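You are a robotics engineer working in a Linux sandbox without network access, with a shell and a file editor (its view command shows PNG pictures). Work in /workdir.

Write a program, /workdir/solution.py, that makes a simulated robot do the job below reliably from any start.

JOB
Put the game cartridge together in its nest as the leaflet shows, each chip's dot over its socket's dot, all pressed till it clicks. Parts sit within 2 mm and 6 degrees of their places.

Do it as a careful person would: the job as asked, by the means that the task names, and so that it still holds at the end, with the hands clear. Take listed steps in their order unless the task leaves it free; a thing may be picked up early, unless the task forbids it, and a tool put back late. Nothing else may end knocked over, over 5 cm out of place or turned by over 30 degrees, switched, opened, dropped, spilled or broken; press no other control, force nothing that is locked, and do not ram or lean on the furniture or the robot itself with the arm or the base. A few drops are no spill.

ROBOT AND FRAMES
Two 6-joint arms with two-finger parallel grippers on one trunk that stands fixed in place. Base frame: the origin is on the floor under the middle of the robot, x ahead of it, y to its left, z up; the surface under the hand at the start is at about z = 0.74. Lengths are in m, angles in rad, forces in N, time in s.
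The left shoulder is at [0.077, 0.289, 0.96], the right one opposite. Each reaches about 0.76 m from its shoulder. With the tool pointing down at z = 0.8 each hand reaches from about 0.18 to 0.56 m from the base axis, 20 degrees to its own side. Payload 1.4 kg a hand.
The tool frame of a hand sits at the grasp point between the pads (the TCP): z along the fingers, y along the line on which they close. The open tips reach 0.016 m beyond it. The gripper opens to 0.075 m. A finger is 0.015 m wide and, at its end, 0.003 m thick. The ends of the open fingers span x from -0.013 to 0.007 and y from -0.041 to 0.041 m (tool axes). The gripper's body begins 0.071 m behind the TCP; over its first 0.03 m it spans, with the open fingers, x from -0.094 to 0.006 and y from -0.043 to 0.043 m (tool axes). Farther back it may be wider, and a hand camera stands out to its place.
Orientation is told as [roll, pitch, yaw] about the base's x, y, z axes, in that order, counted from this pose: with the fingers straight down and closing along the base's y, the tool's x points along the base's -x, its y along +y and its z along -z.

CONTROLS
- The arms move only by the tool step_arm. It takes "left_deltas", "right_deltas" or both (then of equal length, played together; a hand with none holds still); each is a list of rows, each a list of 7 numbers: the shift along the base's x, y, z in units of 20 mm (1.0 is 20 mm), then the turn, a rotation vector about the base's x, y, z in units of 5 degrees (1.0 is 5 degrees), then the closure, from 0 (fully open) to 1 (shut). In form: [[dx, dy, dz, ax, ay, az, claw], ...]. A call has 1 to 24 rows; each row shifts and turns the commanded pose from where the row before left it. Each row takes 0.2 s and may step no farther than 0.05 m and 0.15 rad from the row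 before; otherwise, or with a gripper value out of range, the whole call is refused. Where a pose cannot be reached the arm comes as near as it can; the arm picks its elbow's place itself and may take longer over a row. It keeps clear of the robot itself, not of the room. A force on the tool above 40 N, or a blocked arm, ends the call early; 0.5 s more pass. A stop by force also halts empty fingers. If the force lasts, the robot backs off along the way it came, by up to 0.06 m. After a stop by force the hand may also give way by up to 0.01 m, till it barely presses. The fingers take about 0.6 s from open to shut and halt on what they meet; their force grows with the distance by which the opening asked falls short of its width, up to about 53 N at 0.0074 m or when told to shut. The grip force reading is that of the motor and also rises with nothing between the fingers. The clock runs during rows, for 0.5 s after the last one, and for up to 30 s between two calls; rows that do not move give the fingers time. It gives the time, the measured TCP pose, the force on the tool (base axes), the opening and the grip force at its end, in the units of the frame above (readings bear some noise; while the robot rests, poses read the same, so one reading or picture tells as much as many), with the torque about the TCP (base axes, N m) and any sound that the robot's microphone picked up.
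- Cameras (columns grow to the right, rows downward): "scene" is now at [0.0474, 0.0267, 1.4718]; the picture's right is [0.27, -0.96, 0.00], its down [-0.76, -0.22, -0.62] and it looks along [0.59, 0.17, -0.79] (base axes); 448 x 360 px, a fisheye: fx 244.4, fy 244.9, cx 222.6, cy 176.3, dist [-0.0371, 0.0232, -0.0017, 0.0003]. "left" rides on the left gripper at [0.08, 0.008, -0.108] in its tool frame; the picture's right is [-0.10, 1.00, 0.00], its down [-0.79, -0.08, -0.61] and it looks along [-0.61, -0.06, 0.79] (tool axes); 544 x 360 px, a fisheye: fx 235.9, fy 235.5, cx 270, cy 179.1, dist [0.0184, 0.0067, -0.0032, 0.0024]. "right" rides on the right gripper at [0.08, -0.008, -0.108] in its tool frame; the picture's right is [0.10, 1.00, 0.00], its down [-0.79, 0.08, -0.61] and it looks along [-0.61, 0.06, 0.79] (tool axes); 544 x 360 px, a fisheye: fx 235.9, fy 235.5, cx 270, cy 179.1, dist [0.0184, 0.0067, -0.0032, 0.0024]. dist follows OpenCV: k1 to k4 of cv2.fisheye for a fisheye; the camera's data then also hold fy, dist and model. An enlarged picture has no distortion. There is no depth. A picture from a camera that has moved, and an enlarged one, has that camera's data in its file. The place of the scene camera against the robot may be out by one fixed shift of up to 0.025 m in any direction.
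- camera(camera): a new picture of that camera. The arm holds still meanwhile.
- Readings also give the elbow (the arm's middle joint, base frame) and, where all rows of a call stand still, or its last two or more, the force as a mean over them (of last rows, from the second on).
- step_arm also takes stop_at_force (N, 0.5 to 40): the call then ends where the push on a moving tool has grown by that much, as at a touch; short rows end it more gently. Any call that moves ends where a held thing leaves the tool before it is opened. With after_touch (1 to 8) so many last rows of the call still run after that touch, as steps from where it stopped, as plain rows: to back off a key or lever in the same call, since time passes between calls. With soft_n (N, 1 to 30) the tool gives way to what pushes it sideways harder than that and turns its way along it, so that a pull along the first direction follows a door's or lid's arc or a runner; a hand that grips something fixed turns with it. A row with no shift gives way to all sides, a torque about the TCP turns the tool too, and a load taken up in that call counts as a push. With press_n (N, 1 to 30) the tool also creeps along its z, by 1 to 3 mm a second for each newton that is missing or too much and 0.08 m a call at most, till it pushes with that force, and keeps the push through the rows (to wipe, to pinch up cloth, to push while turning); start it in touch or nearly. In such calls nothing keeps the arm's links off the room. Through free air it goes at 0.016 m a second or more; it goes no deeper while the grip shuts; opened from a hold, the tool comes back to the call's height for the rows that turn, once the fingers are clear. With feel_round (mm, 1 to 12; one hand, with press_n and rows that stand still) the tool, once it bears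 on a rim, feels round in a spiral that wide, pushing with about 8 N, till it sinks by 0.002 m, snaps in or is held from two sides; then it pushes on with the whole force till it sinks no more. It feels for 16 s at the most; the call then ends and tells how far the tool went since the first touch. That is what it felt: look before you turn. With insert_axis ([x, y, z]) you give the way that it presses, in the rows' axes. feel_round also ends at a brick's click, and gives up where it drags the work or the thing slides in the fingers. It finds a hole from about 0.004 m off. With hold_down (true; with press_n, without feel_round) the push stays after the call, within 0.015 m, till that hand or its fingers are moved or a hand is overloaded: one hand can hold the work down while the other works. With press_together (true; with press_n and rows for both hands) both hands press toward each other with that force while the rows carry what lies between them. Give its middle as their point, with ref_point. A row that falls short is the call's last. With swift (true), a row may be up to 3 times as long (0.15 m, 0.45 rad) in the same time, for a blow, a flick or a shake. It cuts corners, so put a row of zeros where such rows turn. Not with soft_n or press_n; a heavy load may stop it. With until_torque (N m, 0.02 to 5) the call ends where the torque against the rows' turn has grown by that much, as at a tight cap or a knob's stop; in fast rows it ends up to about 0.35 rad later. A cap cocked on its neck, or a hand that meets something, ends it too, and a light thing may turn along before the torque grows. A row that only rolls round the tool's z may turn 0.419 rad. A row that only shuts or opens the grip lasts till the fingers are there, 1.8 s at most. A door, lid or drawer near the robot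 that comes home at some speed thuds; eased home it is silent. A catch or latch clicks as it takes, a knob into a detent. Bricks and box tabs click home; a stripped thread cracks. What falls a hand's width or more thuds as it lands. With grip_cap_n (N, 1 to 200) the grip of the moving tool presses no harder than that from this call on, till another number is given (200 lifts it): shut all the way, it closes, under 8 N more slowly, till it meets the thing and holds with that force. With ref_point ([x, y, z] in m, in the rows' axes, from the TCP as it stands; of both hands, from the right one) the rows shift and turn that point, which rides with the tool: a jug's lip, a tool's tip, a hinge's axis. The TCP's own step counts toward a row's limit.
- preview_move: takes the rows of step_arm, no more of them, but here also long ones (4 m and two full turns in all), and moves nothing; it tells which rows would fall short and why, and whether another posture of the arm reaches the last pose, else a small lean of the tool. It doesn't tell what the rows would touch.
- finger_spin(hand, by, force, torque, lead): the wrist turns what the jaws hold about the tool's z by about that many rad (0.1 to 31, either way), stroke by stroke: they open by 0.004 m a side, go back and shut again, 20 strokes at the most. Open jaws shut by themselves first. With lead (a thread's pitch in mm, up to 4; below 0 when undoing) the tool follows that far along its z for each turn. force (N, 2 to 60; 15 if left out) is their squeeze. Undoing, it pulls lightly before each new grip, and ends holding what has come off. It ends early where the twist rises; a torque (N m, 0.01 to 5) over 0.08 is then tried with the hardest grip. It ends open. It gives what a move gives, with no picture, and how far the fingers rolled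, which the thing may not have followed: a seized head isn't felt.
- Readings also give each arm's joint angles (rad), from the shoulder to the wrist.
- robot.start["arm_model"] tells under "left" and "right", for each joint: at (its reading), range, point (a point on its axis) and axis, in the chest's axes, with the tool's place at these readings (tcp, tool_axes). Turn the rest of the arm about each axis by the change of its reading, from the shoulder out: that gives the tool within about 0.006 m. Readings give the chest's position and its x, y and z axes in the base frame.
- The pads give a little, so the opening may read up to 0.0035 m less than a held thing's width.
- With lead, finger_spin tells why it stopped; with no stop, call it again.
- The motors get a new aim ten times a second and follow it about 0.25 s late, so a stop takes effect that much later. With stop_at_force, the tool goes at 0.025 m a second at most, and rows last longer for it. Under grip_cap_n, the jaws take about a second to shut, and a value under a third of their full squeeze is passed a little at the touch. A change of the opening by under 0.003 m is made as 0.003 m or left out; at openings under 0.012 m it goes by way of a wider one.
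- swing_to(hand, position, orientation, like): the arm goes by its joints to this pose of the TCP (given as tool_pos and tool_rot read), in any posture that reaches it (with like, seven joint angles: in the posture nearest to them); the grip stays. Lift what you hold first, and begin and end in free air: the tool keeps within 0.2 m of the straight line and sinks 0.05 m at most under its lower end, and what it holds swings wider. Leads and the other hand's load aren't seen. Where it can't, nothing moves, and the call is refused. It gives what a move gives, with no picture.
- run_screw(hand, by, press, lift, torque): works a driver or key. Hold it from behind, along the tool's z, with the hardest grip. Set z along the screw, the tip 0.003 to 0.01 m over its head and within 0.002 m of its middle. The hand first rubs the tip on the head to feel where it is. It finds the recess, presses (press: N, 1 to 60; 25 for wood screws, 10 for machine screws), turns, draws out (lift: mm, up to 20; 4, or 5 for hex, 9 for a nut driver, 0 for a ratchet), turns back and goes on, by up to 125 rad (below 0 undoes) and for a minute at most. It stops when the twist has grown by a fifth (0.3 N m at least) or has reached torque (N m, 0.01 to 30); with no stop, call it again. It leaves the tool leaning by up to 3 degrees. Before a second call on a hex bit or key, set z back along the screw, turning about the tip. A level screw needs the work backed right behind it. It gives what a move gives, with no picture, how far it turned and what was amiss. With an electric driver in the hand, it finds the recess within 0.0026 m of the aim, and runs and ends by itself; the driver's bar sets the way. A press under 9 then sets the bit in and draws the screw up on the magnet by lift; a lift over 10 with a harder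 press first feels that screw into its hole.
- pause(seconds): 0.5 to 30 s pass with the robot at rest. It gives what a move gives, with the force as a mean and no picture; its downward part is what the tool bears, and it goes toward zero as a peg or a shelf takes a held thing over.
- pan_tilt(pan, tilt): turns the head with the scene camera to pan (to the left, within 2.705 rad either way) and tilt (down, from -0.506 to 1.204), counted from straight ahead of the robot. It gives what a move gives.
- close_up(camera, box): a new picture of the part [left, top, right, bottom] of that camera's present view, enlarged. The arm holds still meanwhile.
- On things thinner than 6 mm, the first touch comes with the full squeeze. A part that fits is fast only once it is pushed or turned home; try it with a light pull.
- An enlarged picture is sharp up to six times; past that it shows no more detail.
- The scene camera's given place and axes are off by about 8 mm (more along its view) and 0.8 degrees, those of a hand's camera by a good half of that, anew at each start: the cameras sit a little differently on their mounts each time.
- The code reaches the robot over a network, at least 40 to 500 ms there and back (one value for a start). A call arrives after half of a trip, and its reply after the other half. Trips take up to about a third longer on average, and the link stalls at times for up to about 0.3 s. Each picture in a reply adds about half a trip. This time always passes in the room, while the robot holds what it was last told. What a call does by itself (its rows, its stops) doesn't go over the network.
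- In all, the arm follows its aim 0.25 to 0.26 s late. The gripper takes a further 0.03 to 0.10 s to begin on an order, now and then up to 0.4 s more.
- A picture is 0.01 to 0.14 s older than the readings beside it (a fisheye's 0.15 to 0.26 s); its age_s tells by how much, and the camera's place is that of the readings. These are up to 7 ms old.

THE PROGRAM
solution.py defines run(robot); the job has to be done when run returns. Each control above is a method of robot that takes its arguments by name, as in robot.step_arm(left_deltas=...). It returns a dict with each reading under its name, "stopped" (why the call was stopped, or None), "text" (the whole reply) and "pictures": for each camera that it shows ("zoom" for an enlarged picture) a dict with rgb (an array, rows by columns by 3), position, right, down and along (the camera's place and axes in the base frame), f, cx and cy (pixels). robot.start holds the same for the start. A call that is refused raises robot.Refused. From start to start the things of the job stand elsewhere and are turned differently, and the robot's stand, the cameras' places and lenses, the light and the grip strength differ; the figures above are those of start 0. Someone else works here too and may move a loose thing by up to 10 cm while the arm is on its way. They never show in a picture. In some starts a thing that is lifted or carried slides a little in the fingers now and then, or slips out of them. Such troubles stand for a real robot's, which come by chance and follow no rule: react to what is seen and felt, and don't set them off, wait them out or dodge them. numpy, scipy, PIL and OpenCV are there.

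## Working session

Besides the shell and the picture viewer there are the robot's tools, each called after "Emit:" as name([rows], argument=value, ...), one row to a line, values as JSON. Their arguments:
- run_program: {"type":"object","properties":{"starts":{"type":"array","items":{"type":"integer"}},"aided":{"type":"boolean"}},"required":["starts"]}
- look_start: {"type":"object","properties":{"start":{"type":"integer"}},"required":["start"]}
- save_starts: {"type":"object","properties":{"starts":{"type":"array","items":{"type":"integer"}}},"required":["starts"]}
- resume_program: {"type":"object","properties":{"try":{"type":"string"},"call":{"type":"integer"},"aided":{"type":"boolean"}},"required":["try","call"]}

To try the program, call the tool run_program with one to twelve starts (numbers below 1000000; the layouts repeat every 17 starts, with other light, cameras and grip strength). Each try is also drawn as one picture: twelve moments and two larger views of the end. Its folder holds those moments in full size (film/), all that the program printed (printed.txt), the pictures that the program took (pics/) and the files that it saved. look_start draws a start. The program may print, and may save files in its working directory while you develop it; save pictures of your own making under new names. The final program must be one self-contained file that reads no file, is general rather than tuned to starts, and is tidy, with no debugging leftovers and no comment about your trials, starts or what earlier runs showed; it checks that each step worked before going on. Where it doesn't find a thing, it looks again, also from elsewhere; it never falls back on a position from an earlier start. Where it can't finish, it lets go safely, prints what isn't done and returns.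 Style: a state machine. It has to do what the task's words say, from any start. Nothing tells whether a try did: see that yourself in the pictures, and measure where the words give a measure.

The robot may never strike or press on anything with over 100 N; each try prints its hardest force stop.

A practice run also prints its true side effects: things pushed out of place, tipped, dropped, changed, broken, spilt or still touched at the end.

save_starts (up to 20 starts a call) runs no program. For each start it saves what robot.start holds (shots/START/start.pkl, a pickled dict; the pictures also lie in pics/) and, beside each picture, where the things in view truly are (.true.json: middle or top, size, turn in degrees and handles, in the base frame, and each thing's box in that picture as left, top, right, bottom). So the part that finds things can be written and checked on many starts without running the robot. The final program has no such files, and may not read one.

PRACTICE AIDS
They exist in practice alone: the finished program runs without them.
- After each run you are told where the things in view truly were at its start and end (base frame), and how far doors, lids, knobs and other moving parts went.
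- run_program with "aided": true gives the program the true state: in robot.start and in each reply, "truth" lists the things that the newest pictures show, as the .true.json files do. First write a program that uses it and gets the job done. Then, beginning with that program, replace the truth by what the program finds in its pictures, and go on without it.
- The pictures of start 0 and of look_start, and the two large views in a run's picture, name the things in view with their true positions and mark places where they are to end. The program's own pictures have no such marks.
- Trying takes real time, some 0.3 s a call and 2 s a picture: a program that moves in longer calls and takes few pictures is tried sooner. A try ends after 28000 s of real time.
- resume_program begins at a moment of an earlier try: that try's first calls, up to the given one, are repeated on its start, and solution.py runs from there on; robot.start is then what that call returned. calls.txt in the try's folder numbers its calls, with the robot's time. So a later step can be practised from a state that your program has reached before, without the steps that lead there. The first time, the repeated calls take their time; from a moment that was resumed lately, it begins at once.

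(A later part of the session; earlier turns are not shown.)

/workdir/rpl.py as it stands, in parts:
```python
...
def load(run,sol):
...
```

View /workdir/v/s82.png

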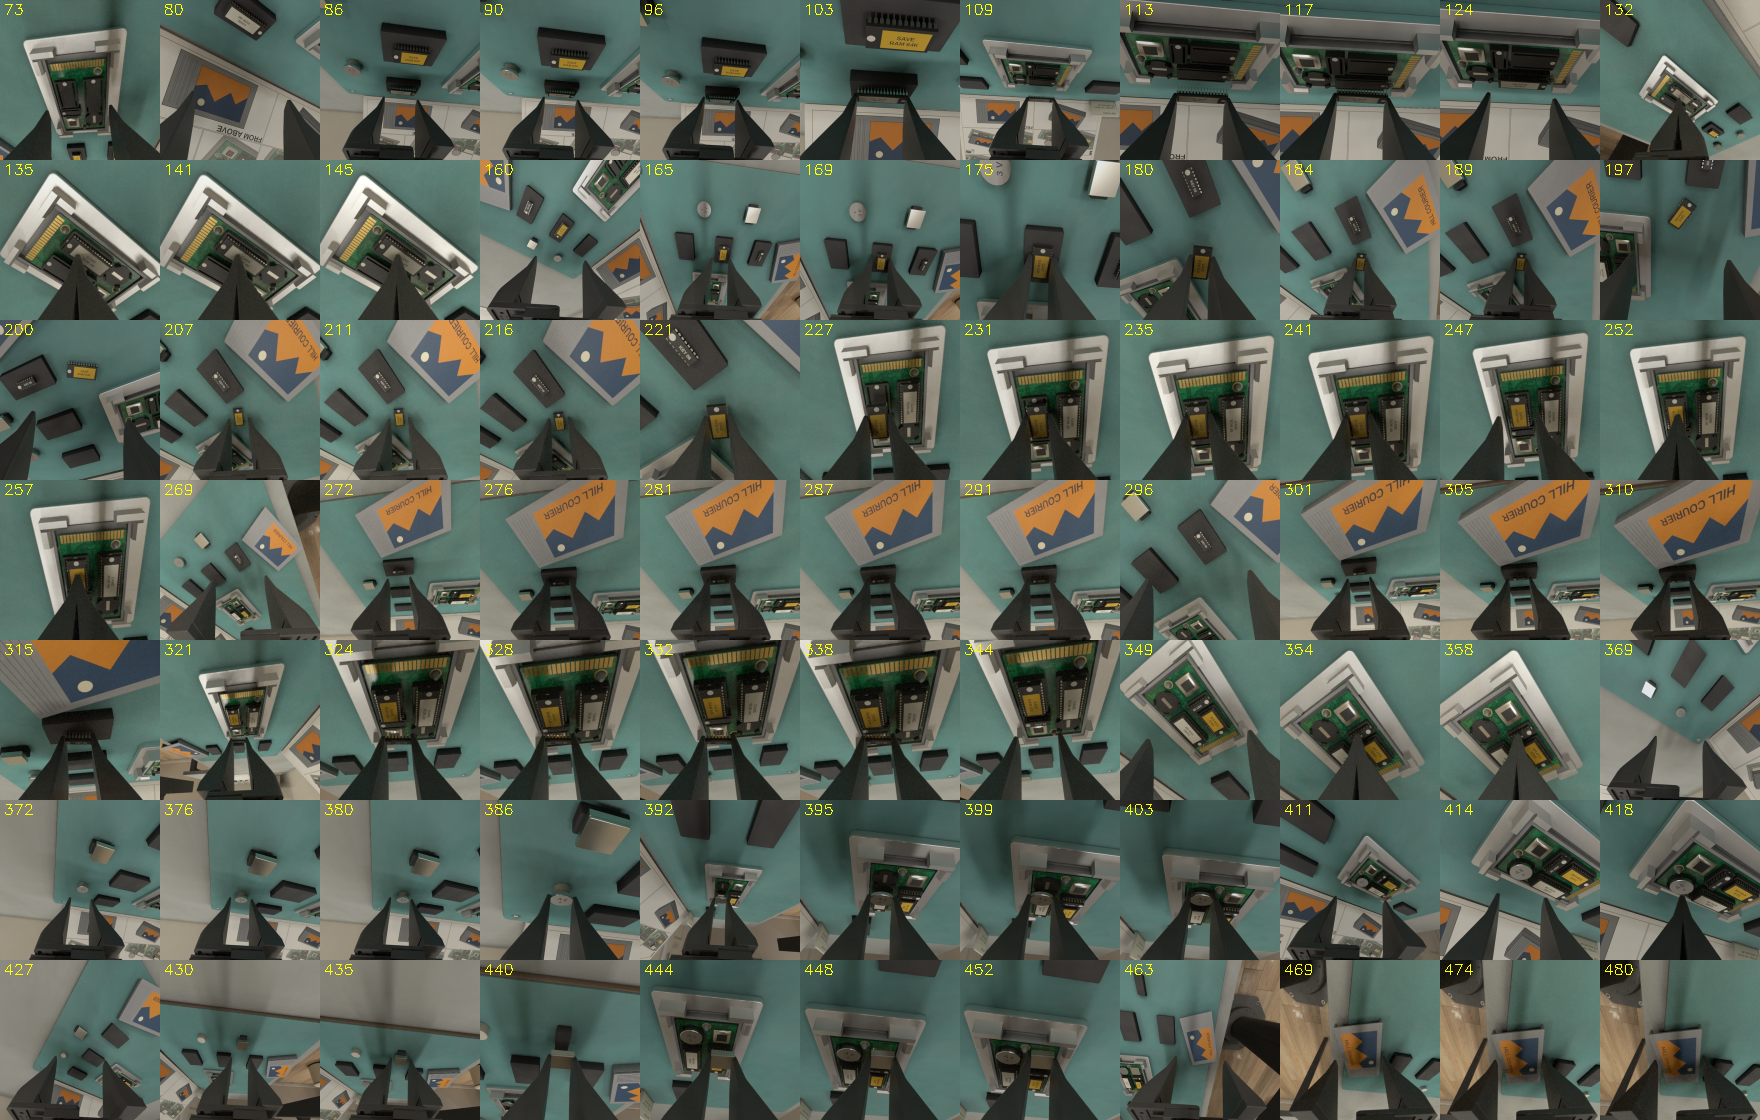

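View /workdir/v/s90.png

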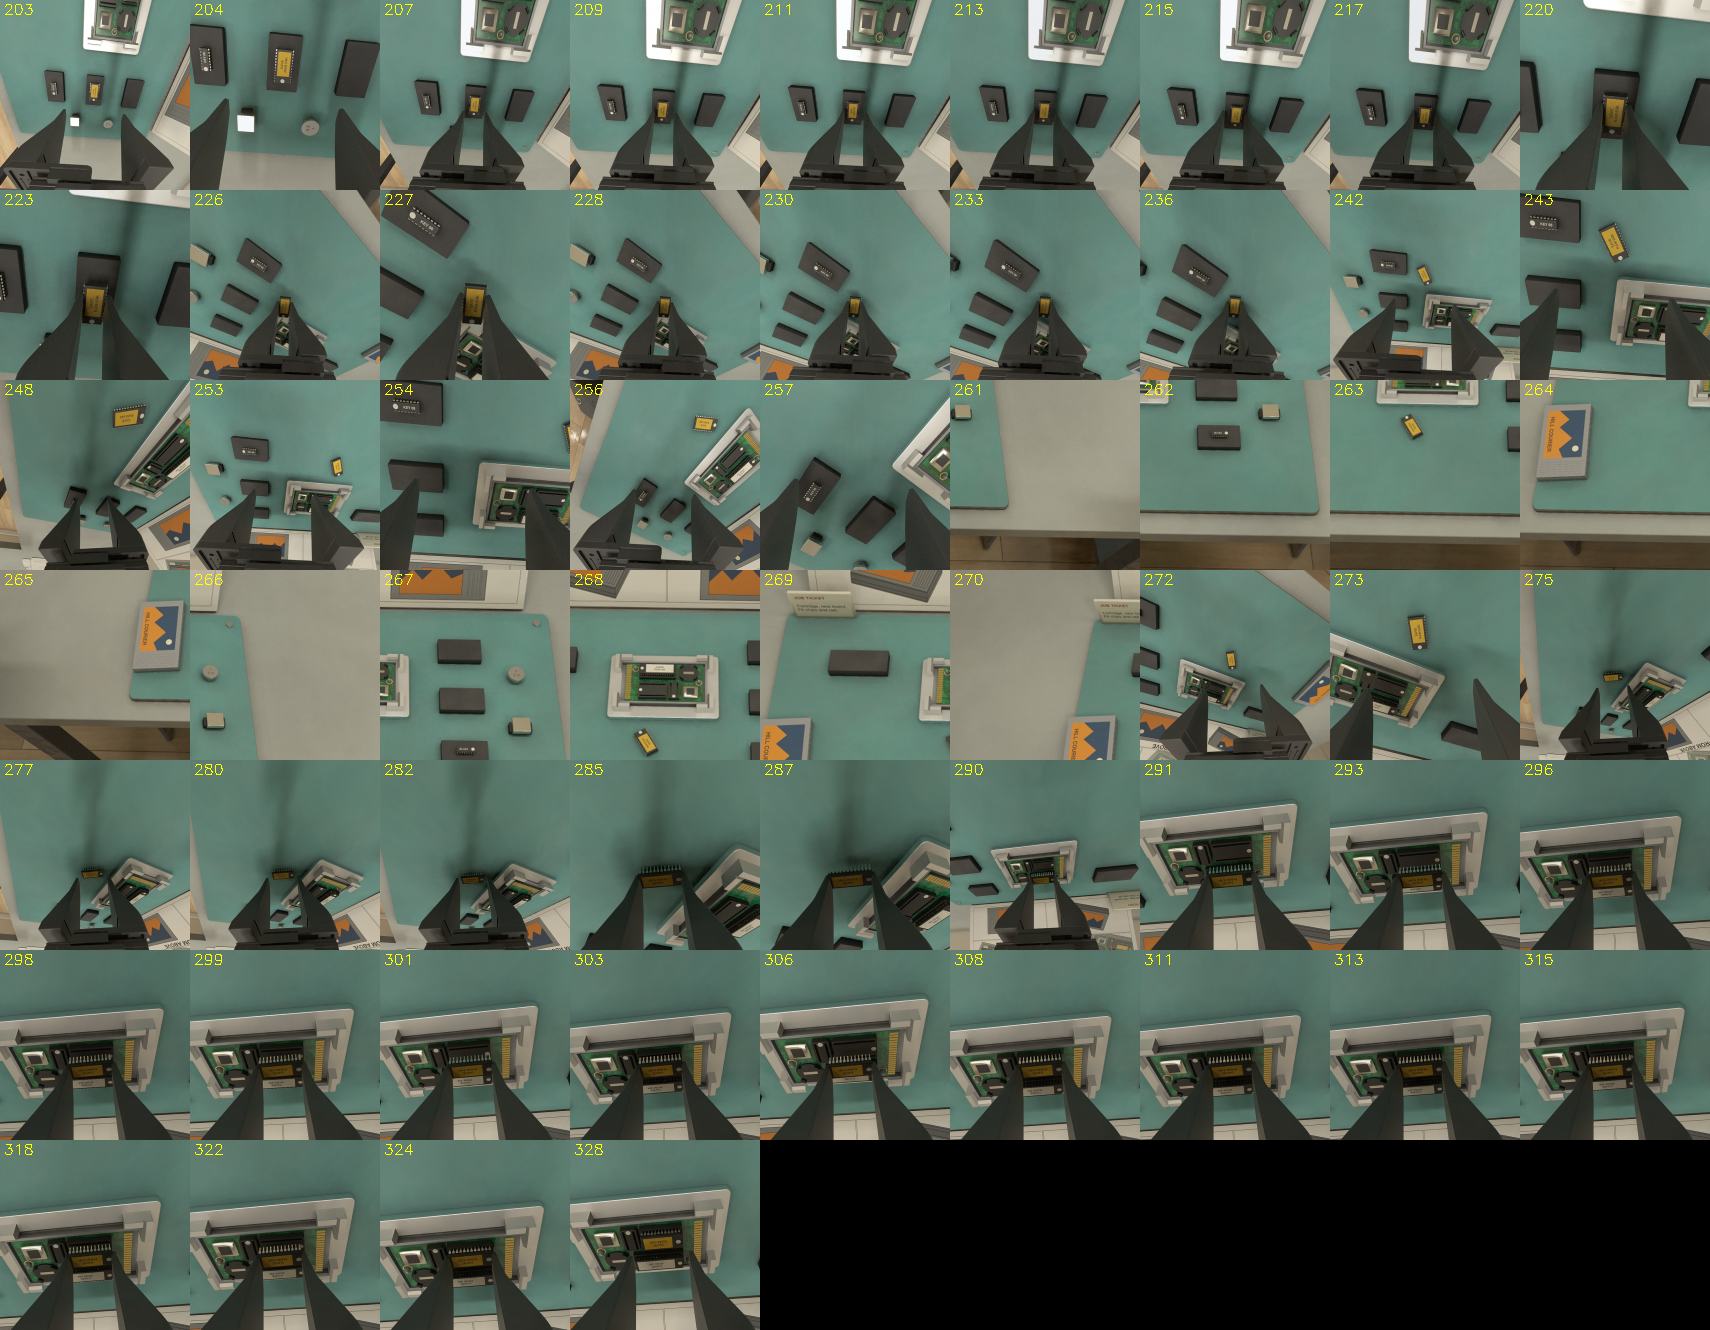

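```bash
cd /workdir && cat > tl.py <<'E'
import glob,json,numpy as np,sys
nest={76:(.46,.11),77:(.46,.06),79:(.46,.01),80:(.36,-.04),81:(.51,-.09),82:(.51,.06),83:(.41,.06),84:(.46,.01),85:(.36,.01),86:(.36,.11),89:(.51,-.09),90:(.51,.01)}
C=np.array([[0,1,0],[-.79,0,-.61],[-.61,0,.79]]).T
sp={'B':(35,140),'G':(50,-125),'S':(-20,-125),'L':(-90,-125),'C':(15,-190),'T':(-55,-190)}
for s,(x,y) in nest.items():
    fs=sorted(glob.glob(f'runs/044_start{s}/pics/*_zoom.json'),key=lambda f:int(f.split('/')[-1].split('_')[0]))
    seq=[]
    for f in fs:
        j=json.load(open(f));n=int(f.split('/')[-1].split('_')[0]);p=np.array(j['position'])
        if p[2]>1.3: k='HEAD'
        else:
            t=(p+np.c_[j['right'],j['down'],j['along']]@C.T@np.array([-.08,0,.124])-(x,y,.748))*1000
            k=min(sp,key=lambda a:np.hypot(*(t[:2]-sp[a])))
            if np.hypot(*(t[:2]-sp[k]))>34: k='N' if abs(t[0])<45 and abs(t[1])<65 else 'M'
            if t[2]>58: k='look'
        if seq and seq[-1][0]==k: seq[-1][2]+=1
        else: seq.append([k,n,1])
    print(s,' '.join('^' if k=='look' else f'{k}{c}'+(f'@{n}' if k in('M','HEAD') else '') for k,n,c in seq[1:]))
E
python3 tl.py
```

```text
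76 ^ B8 N11 ^ G14 N13 ^ N3 ^ S11 N15 ^ L7 N14 ^ C10 N17 ^ T8 N16 ^ M5@463 N11
77 ^ B10 N8 ^ G6 N18 ^ S9 M6@187 ^ M9@209 N10 ^ L9 N11 ^ C6 N14 ^ T8 N7 ^ M6@425 N13
79 ^ B8 N7 ^ G11 N17 ^ S6 N43 ^ L1 M1@293 L1 M2@297 L3 N27 ^ C6 N12 ^ T5 N10 ^ M8@481 ^ N10
80 ^ B8 N9 ^ G9 N12 ^ S9 N13 ^ L5 N13 ^ C6 N12 ^ T6 N7 ^ HEAD2@360 ^ M6@365 N12
81 ^ B11 M6@54 ^ M6@78 N7 ^ G7 N6 ^ N4 ^ S8 N9 ^ L5 N11 ^ C19 ^ C11 ^ C11 N11 ^ T5 N7 ^ M11@473 N9 ^ N4
82 ^ B8 N9 ^ G9 N7 ^ N8 ^ S6 M5@180 ^ M8@205 N15 ^ L9 ^ L9 N11 ^ N5 ^ C8 N9 ^ N4 ^ T5 N7 ^ M8@467 N16
83 ^ B7 N11 ^ G9 N13 ^ S16 ^ S7 N13 ^ L8 N12 ^ C8 N9 ^ T9 N9 ^ N4 ^ M21@435 N12
84 ^ B7 N13 ^ G7 N13 ^ N3 ^ S6 N13 ^ L8 N11 ^ N4 ^ C5 N13 ^ T6 N8 ^ M8@393 N15
85 ^ B8 N7 ^ G10 N11 ^ S7 N11 ^ L7 N14 ^ C11 N11 ^ T7 N8 ^ M5@369 N15
86 ^ B6 N7 ^ G11 N13 ^ S9 N11 ^ L7 N12 ^ C7 N10 ^ T8 N7 ^ M5@366 N10
89 ^ B9 M5@50 ^ M8@72 N11 ^ G10 N18 ^ S8 N16 ^ L7 N14 ^ C9 N14 ^ T5 N7 ^ M7@444 N10
90 ^ B9 M6@52 ^ M5@74 N10 ^ G11 N13 ^ S8 M6@226 ^ M1@248 ^ HEAD10@261 ^ M6@275 N21 ^ L9 N14 ^ C10 N13 ^ T9 N22 ^ M8@563 N11
```

```bash
cd /workdir && python3 - <<'E'
import glob,cv2,numpy as np
n=lambda f:int(f.split('/')[-1].split('_')[0])
rows=[]
for s,lo,hi,cnt in (81,280,392,22),(83,130,205,11),(83,430,490,11),(79,160,312,22),(80,350,380,11):
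    fs=[f for f in sorted(glob.glob(f'runs/044_start{s}/pics/*_zoom.png'),key=n) if lo<=n(f)<=hi]
    fs=[fs[i] for i in np.linspace(0,len(fs)-1,cnt).round().astype(int)]
    ims=[cv2.putText(cv2.resize((255*(cv2.imread(f)/255.)**.75).astype(np.uint8),(176,176),interpolation=cv2.INTER_AREA),f'{s}:{n(f)}',(3,14),0,0.5,(0,255,255),1) for f in fs]
    rows+=[np.hstack(ims[k:k+11]) for k in range(0,cnt,11)]
cv2.imwrite('v/a.png',np.vstack(rows))
E
```

```text
(no output)
```

View /workdir/v/a.png

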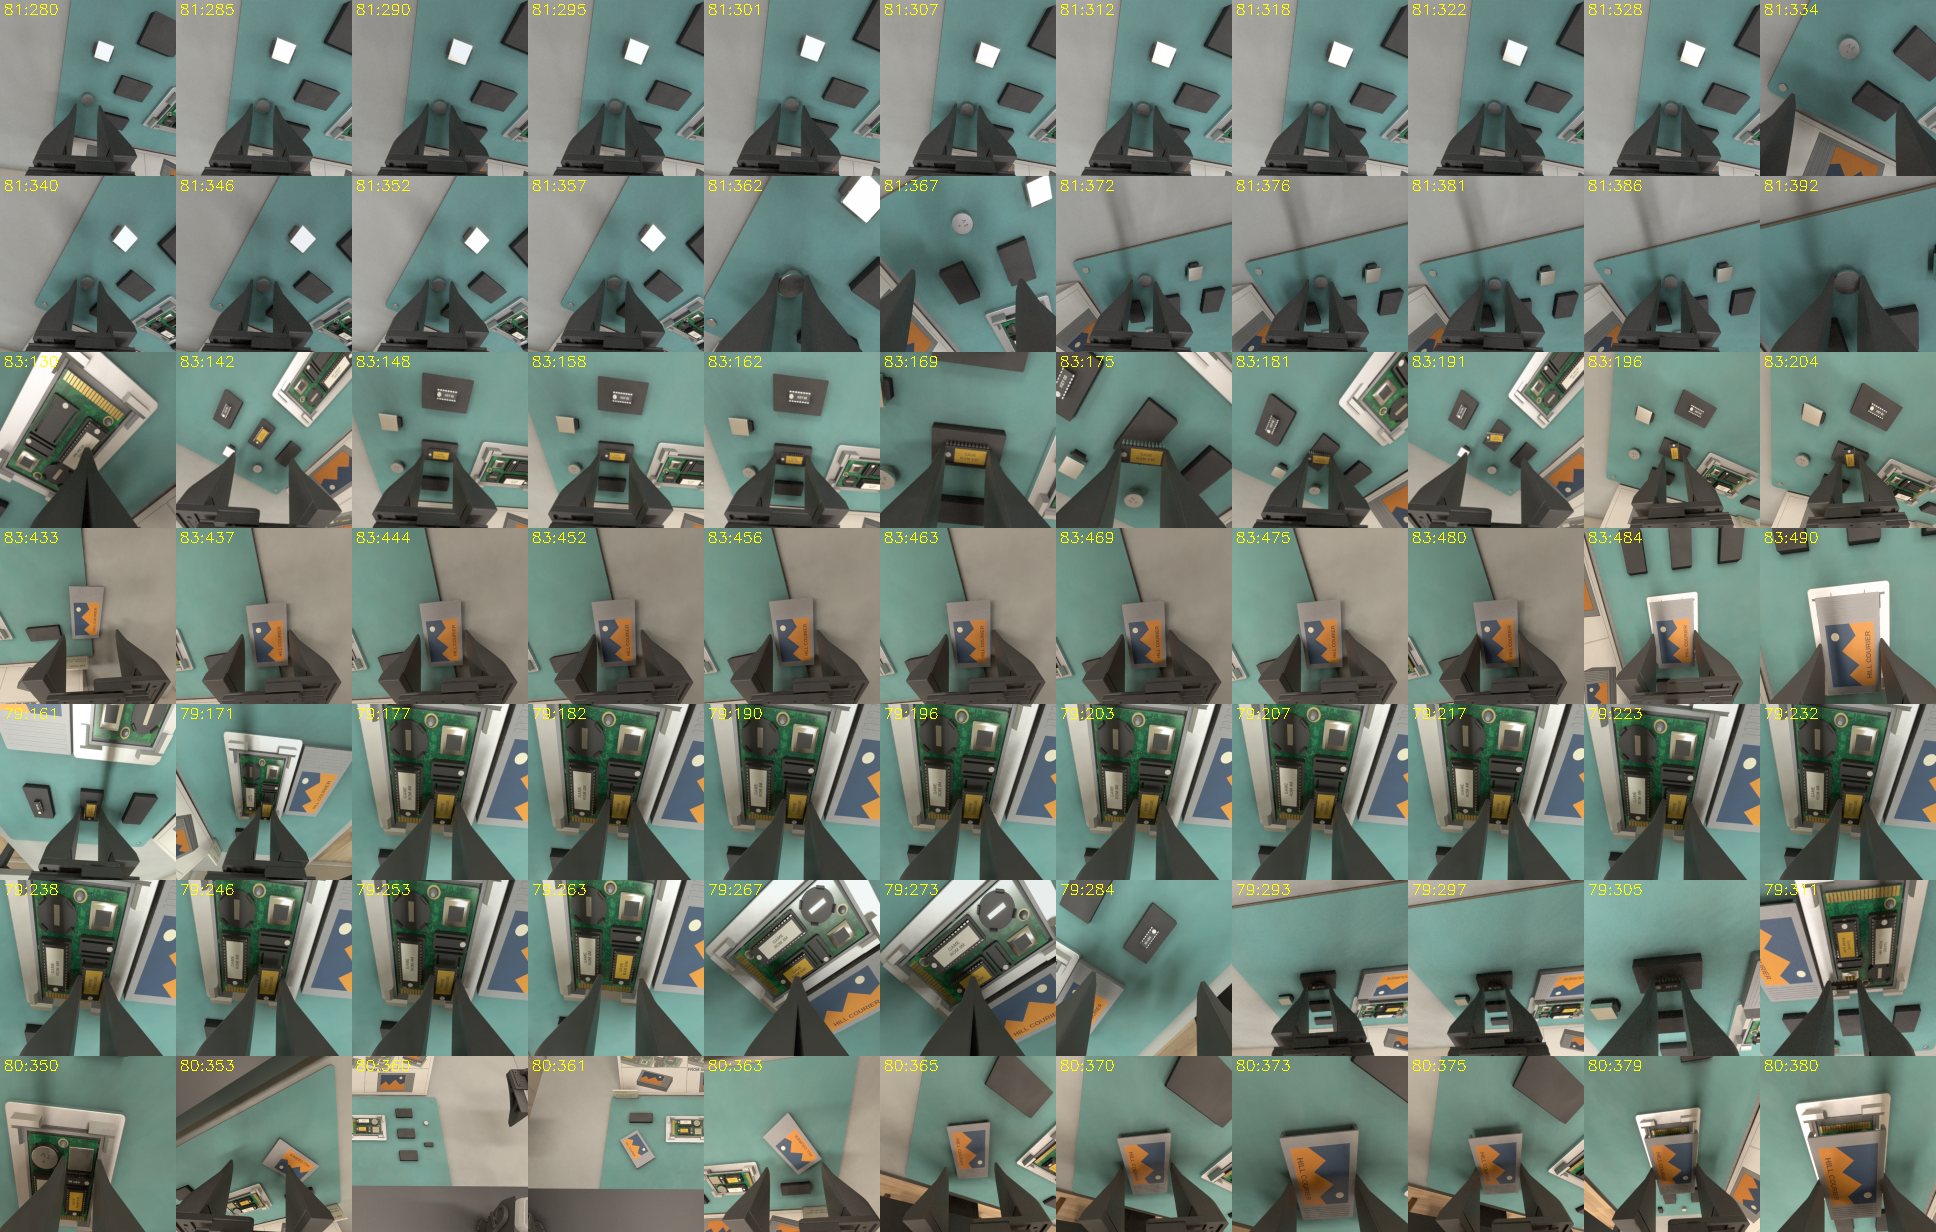

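```bash
cd /workdir && cmp solution.py final044.py && sed -n 405,425p runs/044_start82/calls.txt | tr '\n' ';' && printf 'def run(robot):\n    robot.camera(camera="scene")\n' > solution.py
```

```text
405 661.4 s step_arm;406 662.9 s step_arm;407 665.1 s step_arm;408 667.0 s step_arm;409 668.4 s step_arm;410 670.4 s step_arm;411 670.9 s close_up;412 673.3 s step_arm;413 676.0 s step_arm;414 676.6 s close_up;415 679.4 s step_arm;416 685.1 s step_arm;417 689.9 s step_arm;418 690.4 s close_up;419 693.1 s step_arm;420 693.6 s close_up;421 695.2 s step_arm;422 696.5 s step_arm;423 697.2 s close_up;424 699.9 s step_arm;425 700.4 s close_up;
```

Emit:
resume_program(try="044_start82", call=422)

```text
start 82: the program ran to its end; ended at 698 s after 1 calls; force stops 0; side effects: none; picture: runs/045_start82/film.png
truly, at the start (base frame, m): cartridge board middle [0.545, 0.2, 0.763], turned 90.0 degrees; game chip middle [0.56, -0.065, 0.762], turned -90.0 degrees; save chip middle [0.49, -0.065, 0.762], turned 90.0 degrees; lock chip middle [0.42, -0.065, 0.762], turned 0.0 degrees; coin cell middle [0.525, -0.13, 0.759], turned -90.0 degrees; tin shield middle [0.455, -0.13, 0.759], turned -90.0 degrees; cartridge front shell middle [0.352, -0.05, 0.754], turned -73.0 degrees; teal job tray middle [0.475, 0.06, 0.767], turned -90.0 degrees; cartridge back shell middle [0.51, 0.06, 0.76], turned -90.0 degrees
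truly, at the end (base frame, m): cartridge board middle [0.51, 0.06, 0.763], turned -90.0 degrees; save chip middle [0.497, 0.073, 0.766], turned -90.0 degrees; lock chip middle [0.497, 0.048, 0.766], turned -90.0 degrees; coin cell middle [0.523, 0.032, 0.764], turned -15.0 degrees; tin shield middle [0.496, 0.029, 0.764], turned -88.0 degrees; cartridge front shell middle [0.352, -0.05, 0.754], turned -73.0 degrees; teal job tray middle [0.475, 0.06, 0.767], turned -90.0 degrees; cartridge back shell middle [0.51, 0.06, 0.76], turned -90.0 degrees; white parts box inner wall middle [0.422, -0.65, 0.741], turned to 0.0 degrees (shut 90.0, open 0.0); white parts box right front ear middle [0.313, -0.699, 0.741], turned to -0.0 degrees (shut 90.0, open 0.0); white parts box wall top middle [0.422, -0.675, 0.741], turned to -0.0 degrees (shut 90.0, open 0.0); leaflet middle [0.73, 0.06, 0.873], turned -90.0 degrees; white parts box front wall middle [0.422, -0.701, 0.741], turned to -0.0 degrees (shut 90.0, open 0.0); white parts box left front ear middle [0.531, -0.699, 0.741], turned to -0.0 degrees (shut 90.0, open 0.0)
truly, parts that move: white parts box inner wall turns from 90 (shut) to 0 (open) degrees: 0 at the start, 0 to 0 on the way, 0 at the end; white parts box right front ear turns from 90 (shut) to 0 (open) degrees: -0 at the start, -0 to -0 on the way, -0 at the end; white parts box wall top turns from 90 (shut) to 0 (open) degrees: -0 at the start, -0 to -0 on the way, -0 at the end; white parts box front wall turns from 90 (shut) to 0 (open) degrees: -0 at the start, -0 to -0 on the way, -0 at the end; white parts box left front ear turns from 90 (shut) to 0 (open) degrees: -0 at the start, -0 to -0 on the way, -0 at the end
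```

```bash
cd /workdir && python3 - <<'E'
import glob
n=lambda f:int(f.split('/')[-1].split('_')[0])
fs=sorted(map(n,glob.glob('runs/044_start82/pics/*_zoom.png')))
cu=[l.split() for l in open('runs/044_start82/calls.txt') if 'close_up' in l]
print(len(fs),len(cu),[(p,c[0]) for p,c in zip(fs,cu) if p in(349,411,414)])
E
printf 'def run(robot):\n    robot.camera(camera="left")\n    robot.camera(camera="right")\n' > solution.py
```

```text
196 196 [(349, '306'), (411, '364'), (414, '367')]
```

Emit:
resume_program(try="044_start82", call=367)

```text
start 82: the program ran to its end; ended at 605 s after 2 calls; force stops 0; side effects: none; picture: runs/046_start82/film.png
truly, at the start (base frame, m): cartridge board middle [0.545, 0.2, 0.763], turned 90.0 degrees; game chip middle [0.56, -0.065, 0.762], turned -90.0 degrees; save chip middle [0.49, -0.065, 0.762], turned 90.0 degrees; lock chip middle [0.42, -0.065, 0.762], turned 0.0 degrees; coin cell middle [0.525, -0.13, 0.759], turned -90.0 degrees; tin shield middle [0.455, -0.13, 0.759], turned -90.0 degrees; cartridge front shell middle [0.352, -0.05, 0.754], turned -73.0 degrees; teal job tray middle [0.475, 0.06, 0.767], turned -90.0 degrees; cartridge back shell middle [0.51, 0.06, 0.76], turned -90.0 degrees
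truly, at the end (base frame, m): cartridge board middle [0.509, 0.061, 0.763], turned -90.0 degrees; game chip middle [0.523, 0.068, 0.766], turned -91.0 degrees; save chip middle [0.496, 0.074, 0.766], turned -90.0 degrees; lock chip middle [0.496, 0.049, 0.766], turned -90.0 degrees; coin cell middle [0.522, 0.032, 0.765], turned -15.0 degrees; tin shield middle [0.455, -0.13, 0.759], turned -90.0 degrees; cartridge front shell middle [0.352, -0.05, 0.754], turned -73.0 degrees; cartridge back shell middle [0.51, 0.06, 0.76], turned -90.0 degrees; teal job tray middle [0.475, 0.06, 0.767], turned -90.0 degrees; leaflet middle [0.73, 0.06, 0.873], turned -90.0 degrees
truly, parts that move: white parts box inner wall turns from 90 (shut) to 0 (open) degrees: 0 at the start, 0 to 0 on the way, 0 at the end; white parts box right front ear turns from 90 (shut) to 0 (open) degrees: -0 at the start, -0 to -0 on the way, -0 at the end; white parts box wall top turns from 90 (shut) to 0 (open) degrees: -0 at the start, -0 to -0 on the way, -0 at the end; white parts box front wall turns from 90 (shut) to 0 (open) degrees: -0 at the start, -0 to -0 on the way, -0 at the end; white parts box left front ear turns from 90 (shut) to 0 (open) degrees: -0 at the start, -0 to -0 on the way, -0 at the end
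```

```bash
cd /workdir && cp final044.py solution.py && cmp solution.py runs/044_start90/solution.py && python3 -m py_compile solution.py && grep -n "open(\|pickle\|note(\|truth\|^import\|^from\|print(" solution.py; grep -n "#" solution.py | grep -v "# -----" | cut -c1-150; wc -l solution.py
```

```text
7:import itertools
9:import cv2
10:import numpy as np
1882:            print(f"Giving up on {'the ' + part.name if part else 'the job'}: {trouble}.")
1905:        print("Not in place: " + ", ".join(missing) + "." if missing else "The cartridge is together.")
319:        self.support = support  # like matched, but a faint edge counts for less
495:        self.low[2] = 0.36  # keeps the elbow bent
496:        self.high[0] = 1.12  # keeps the elbow off the trunk
559:    # Per joint; where there are two rows, the first is for turning backward.
610:    # The filter
634:    # Motion
923:    # The head's camera
974:    # The hands' cameras
1128:                # A leaning part may be anywhere on its line of sight.
1337:            # On the bare mat the pads reach no deeper than the part's foot.
1414:    # Getting about
1500:    # Taking a part
1539:        # The hand may give way as it shuts, with the part or without it, and may turn it or not.
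1573:            # Light alone can shift one edge. If the part has sunk, all its edges have gone up the picture.
1607:    # Putting it down
1626:        # The picture tells the part's distance only roughly: it may lie elsewhere on its line of sight.
1658:            # The fingers have met something, and would take it along if they stayed wedged.
1909 solution.py
```

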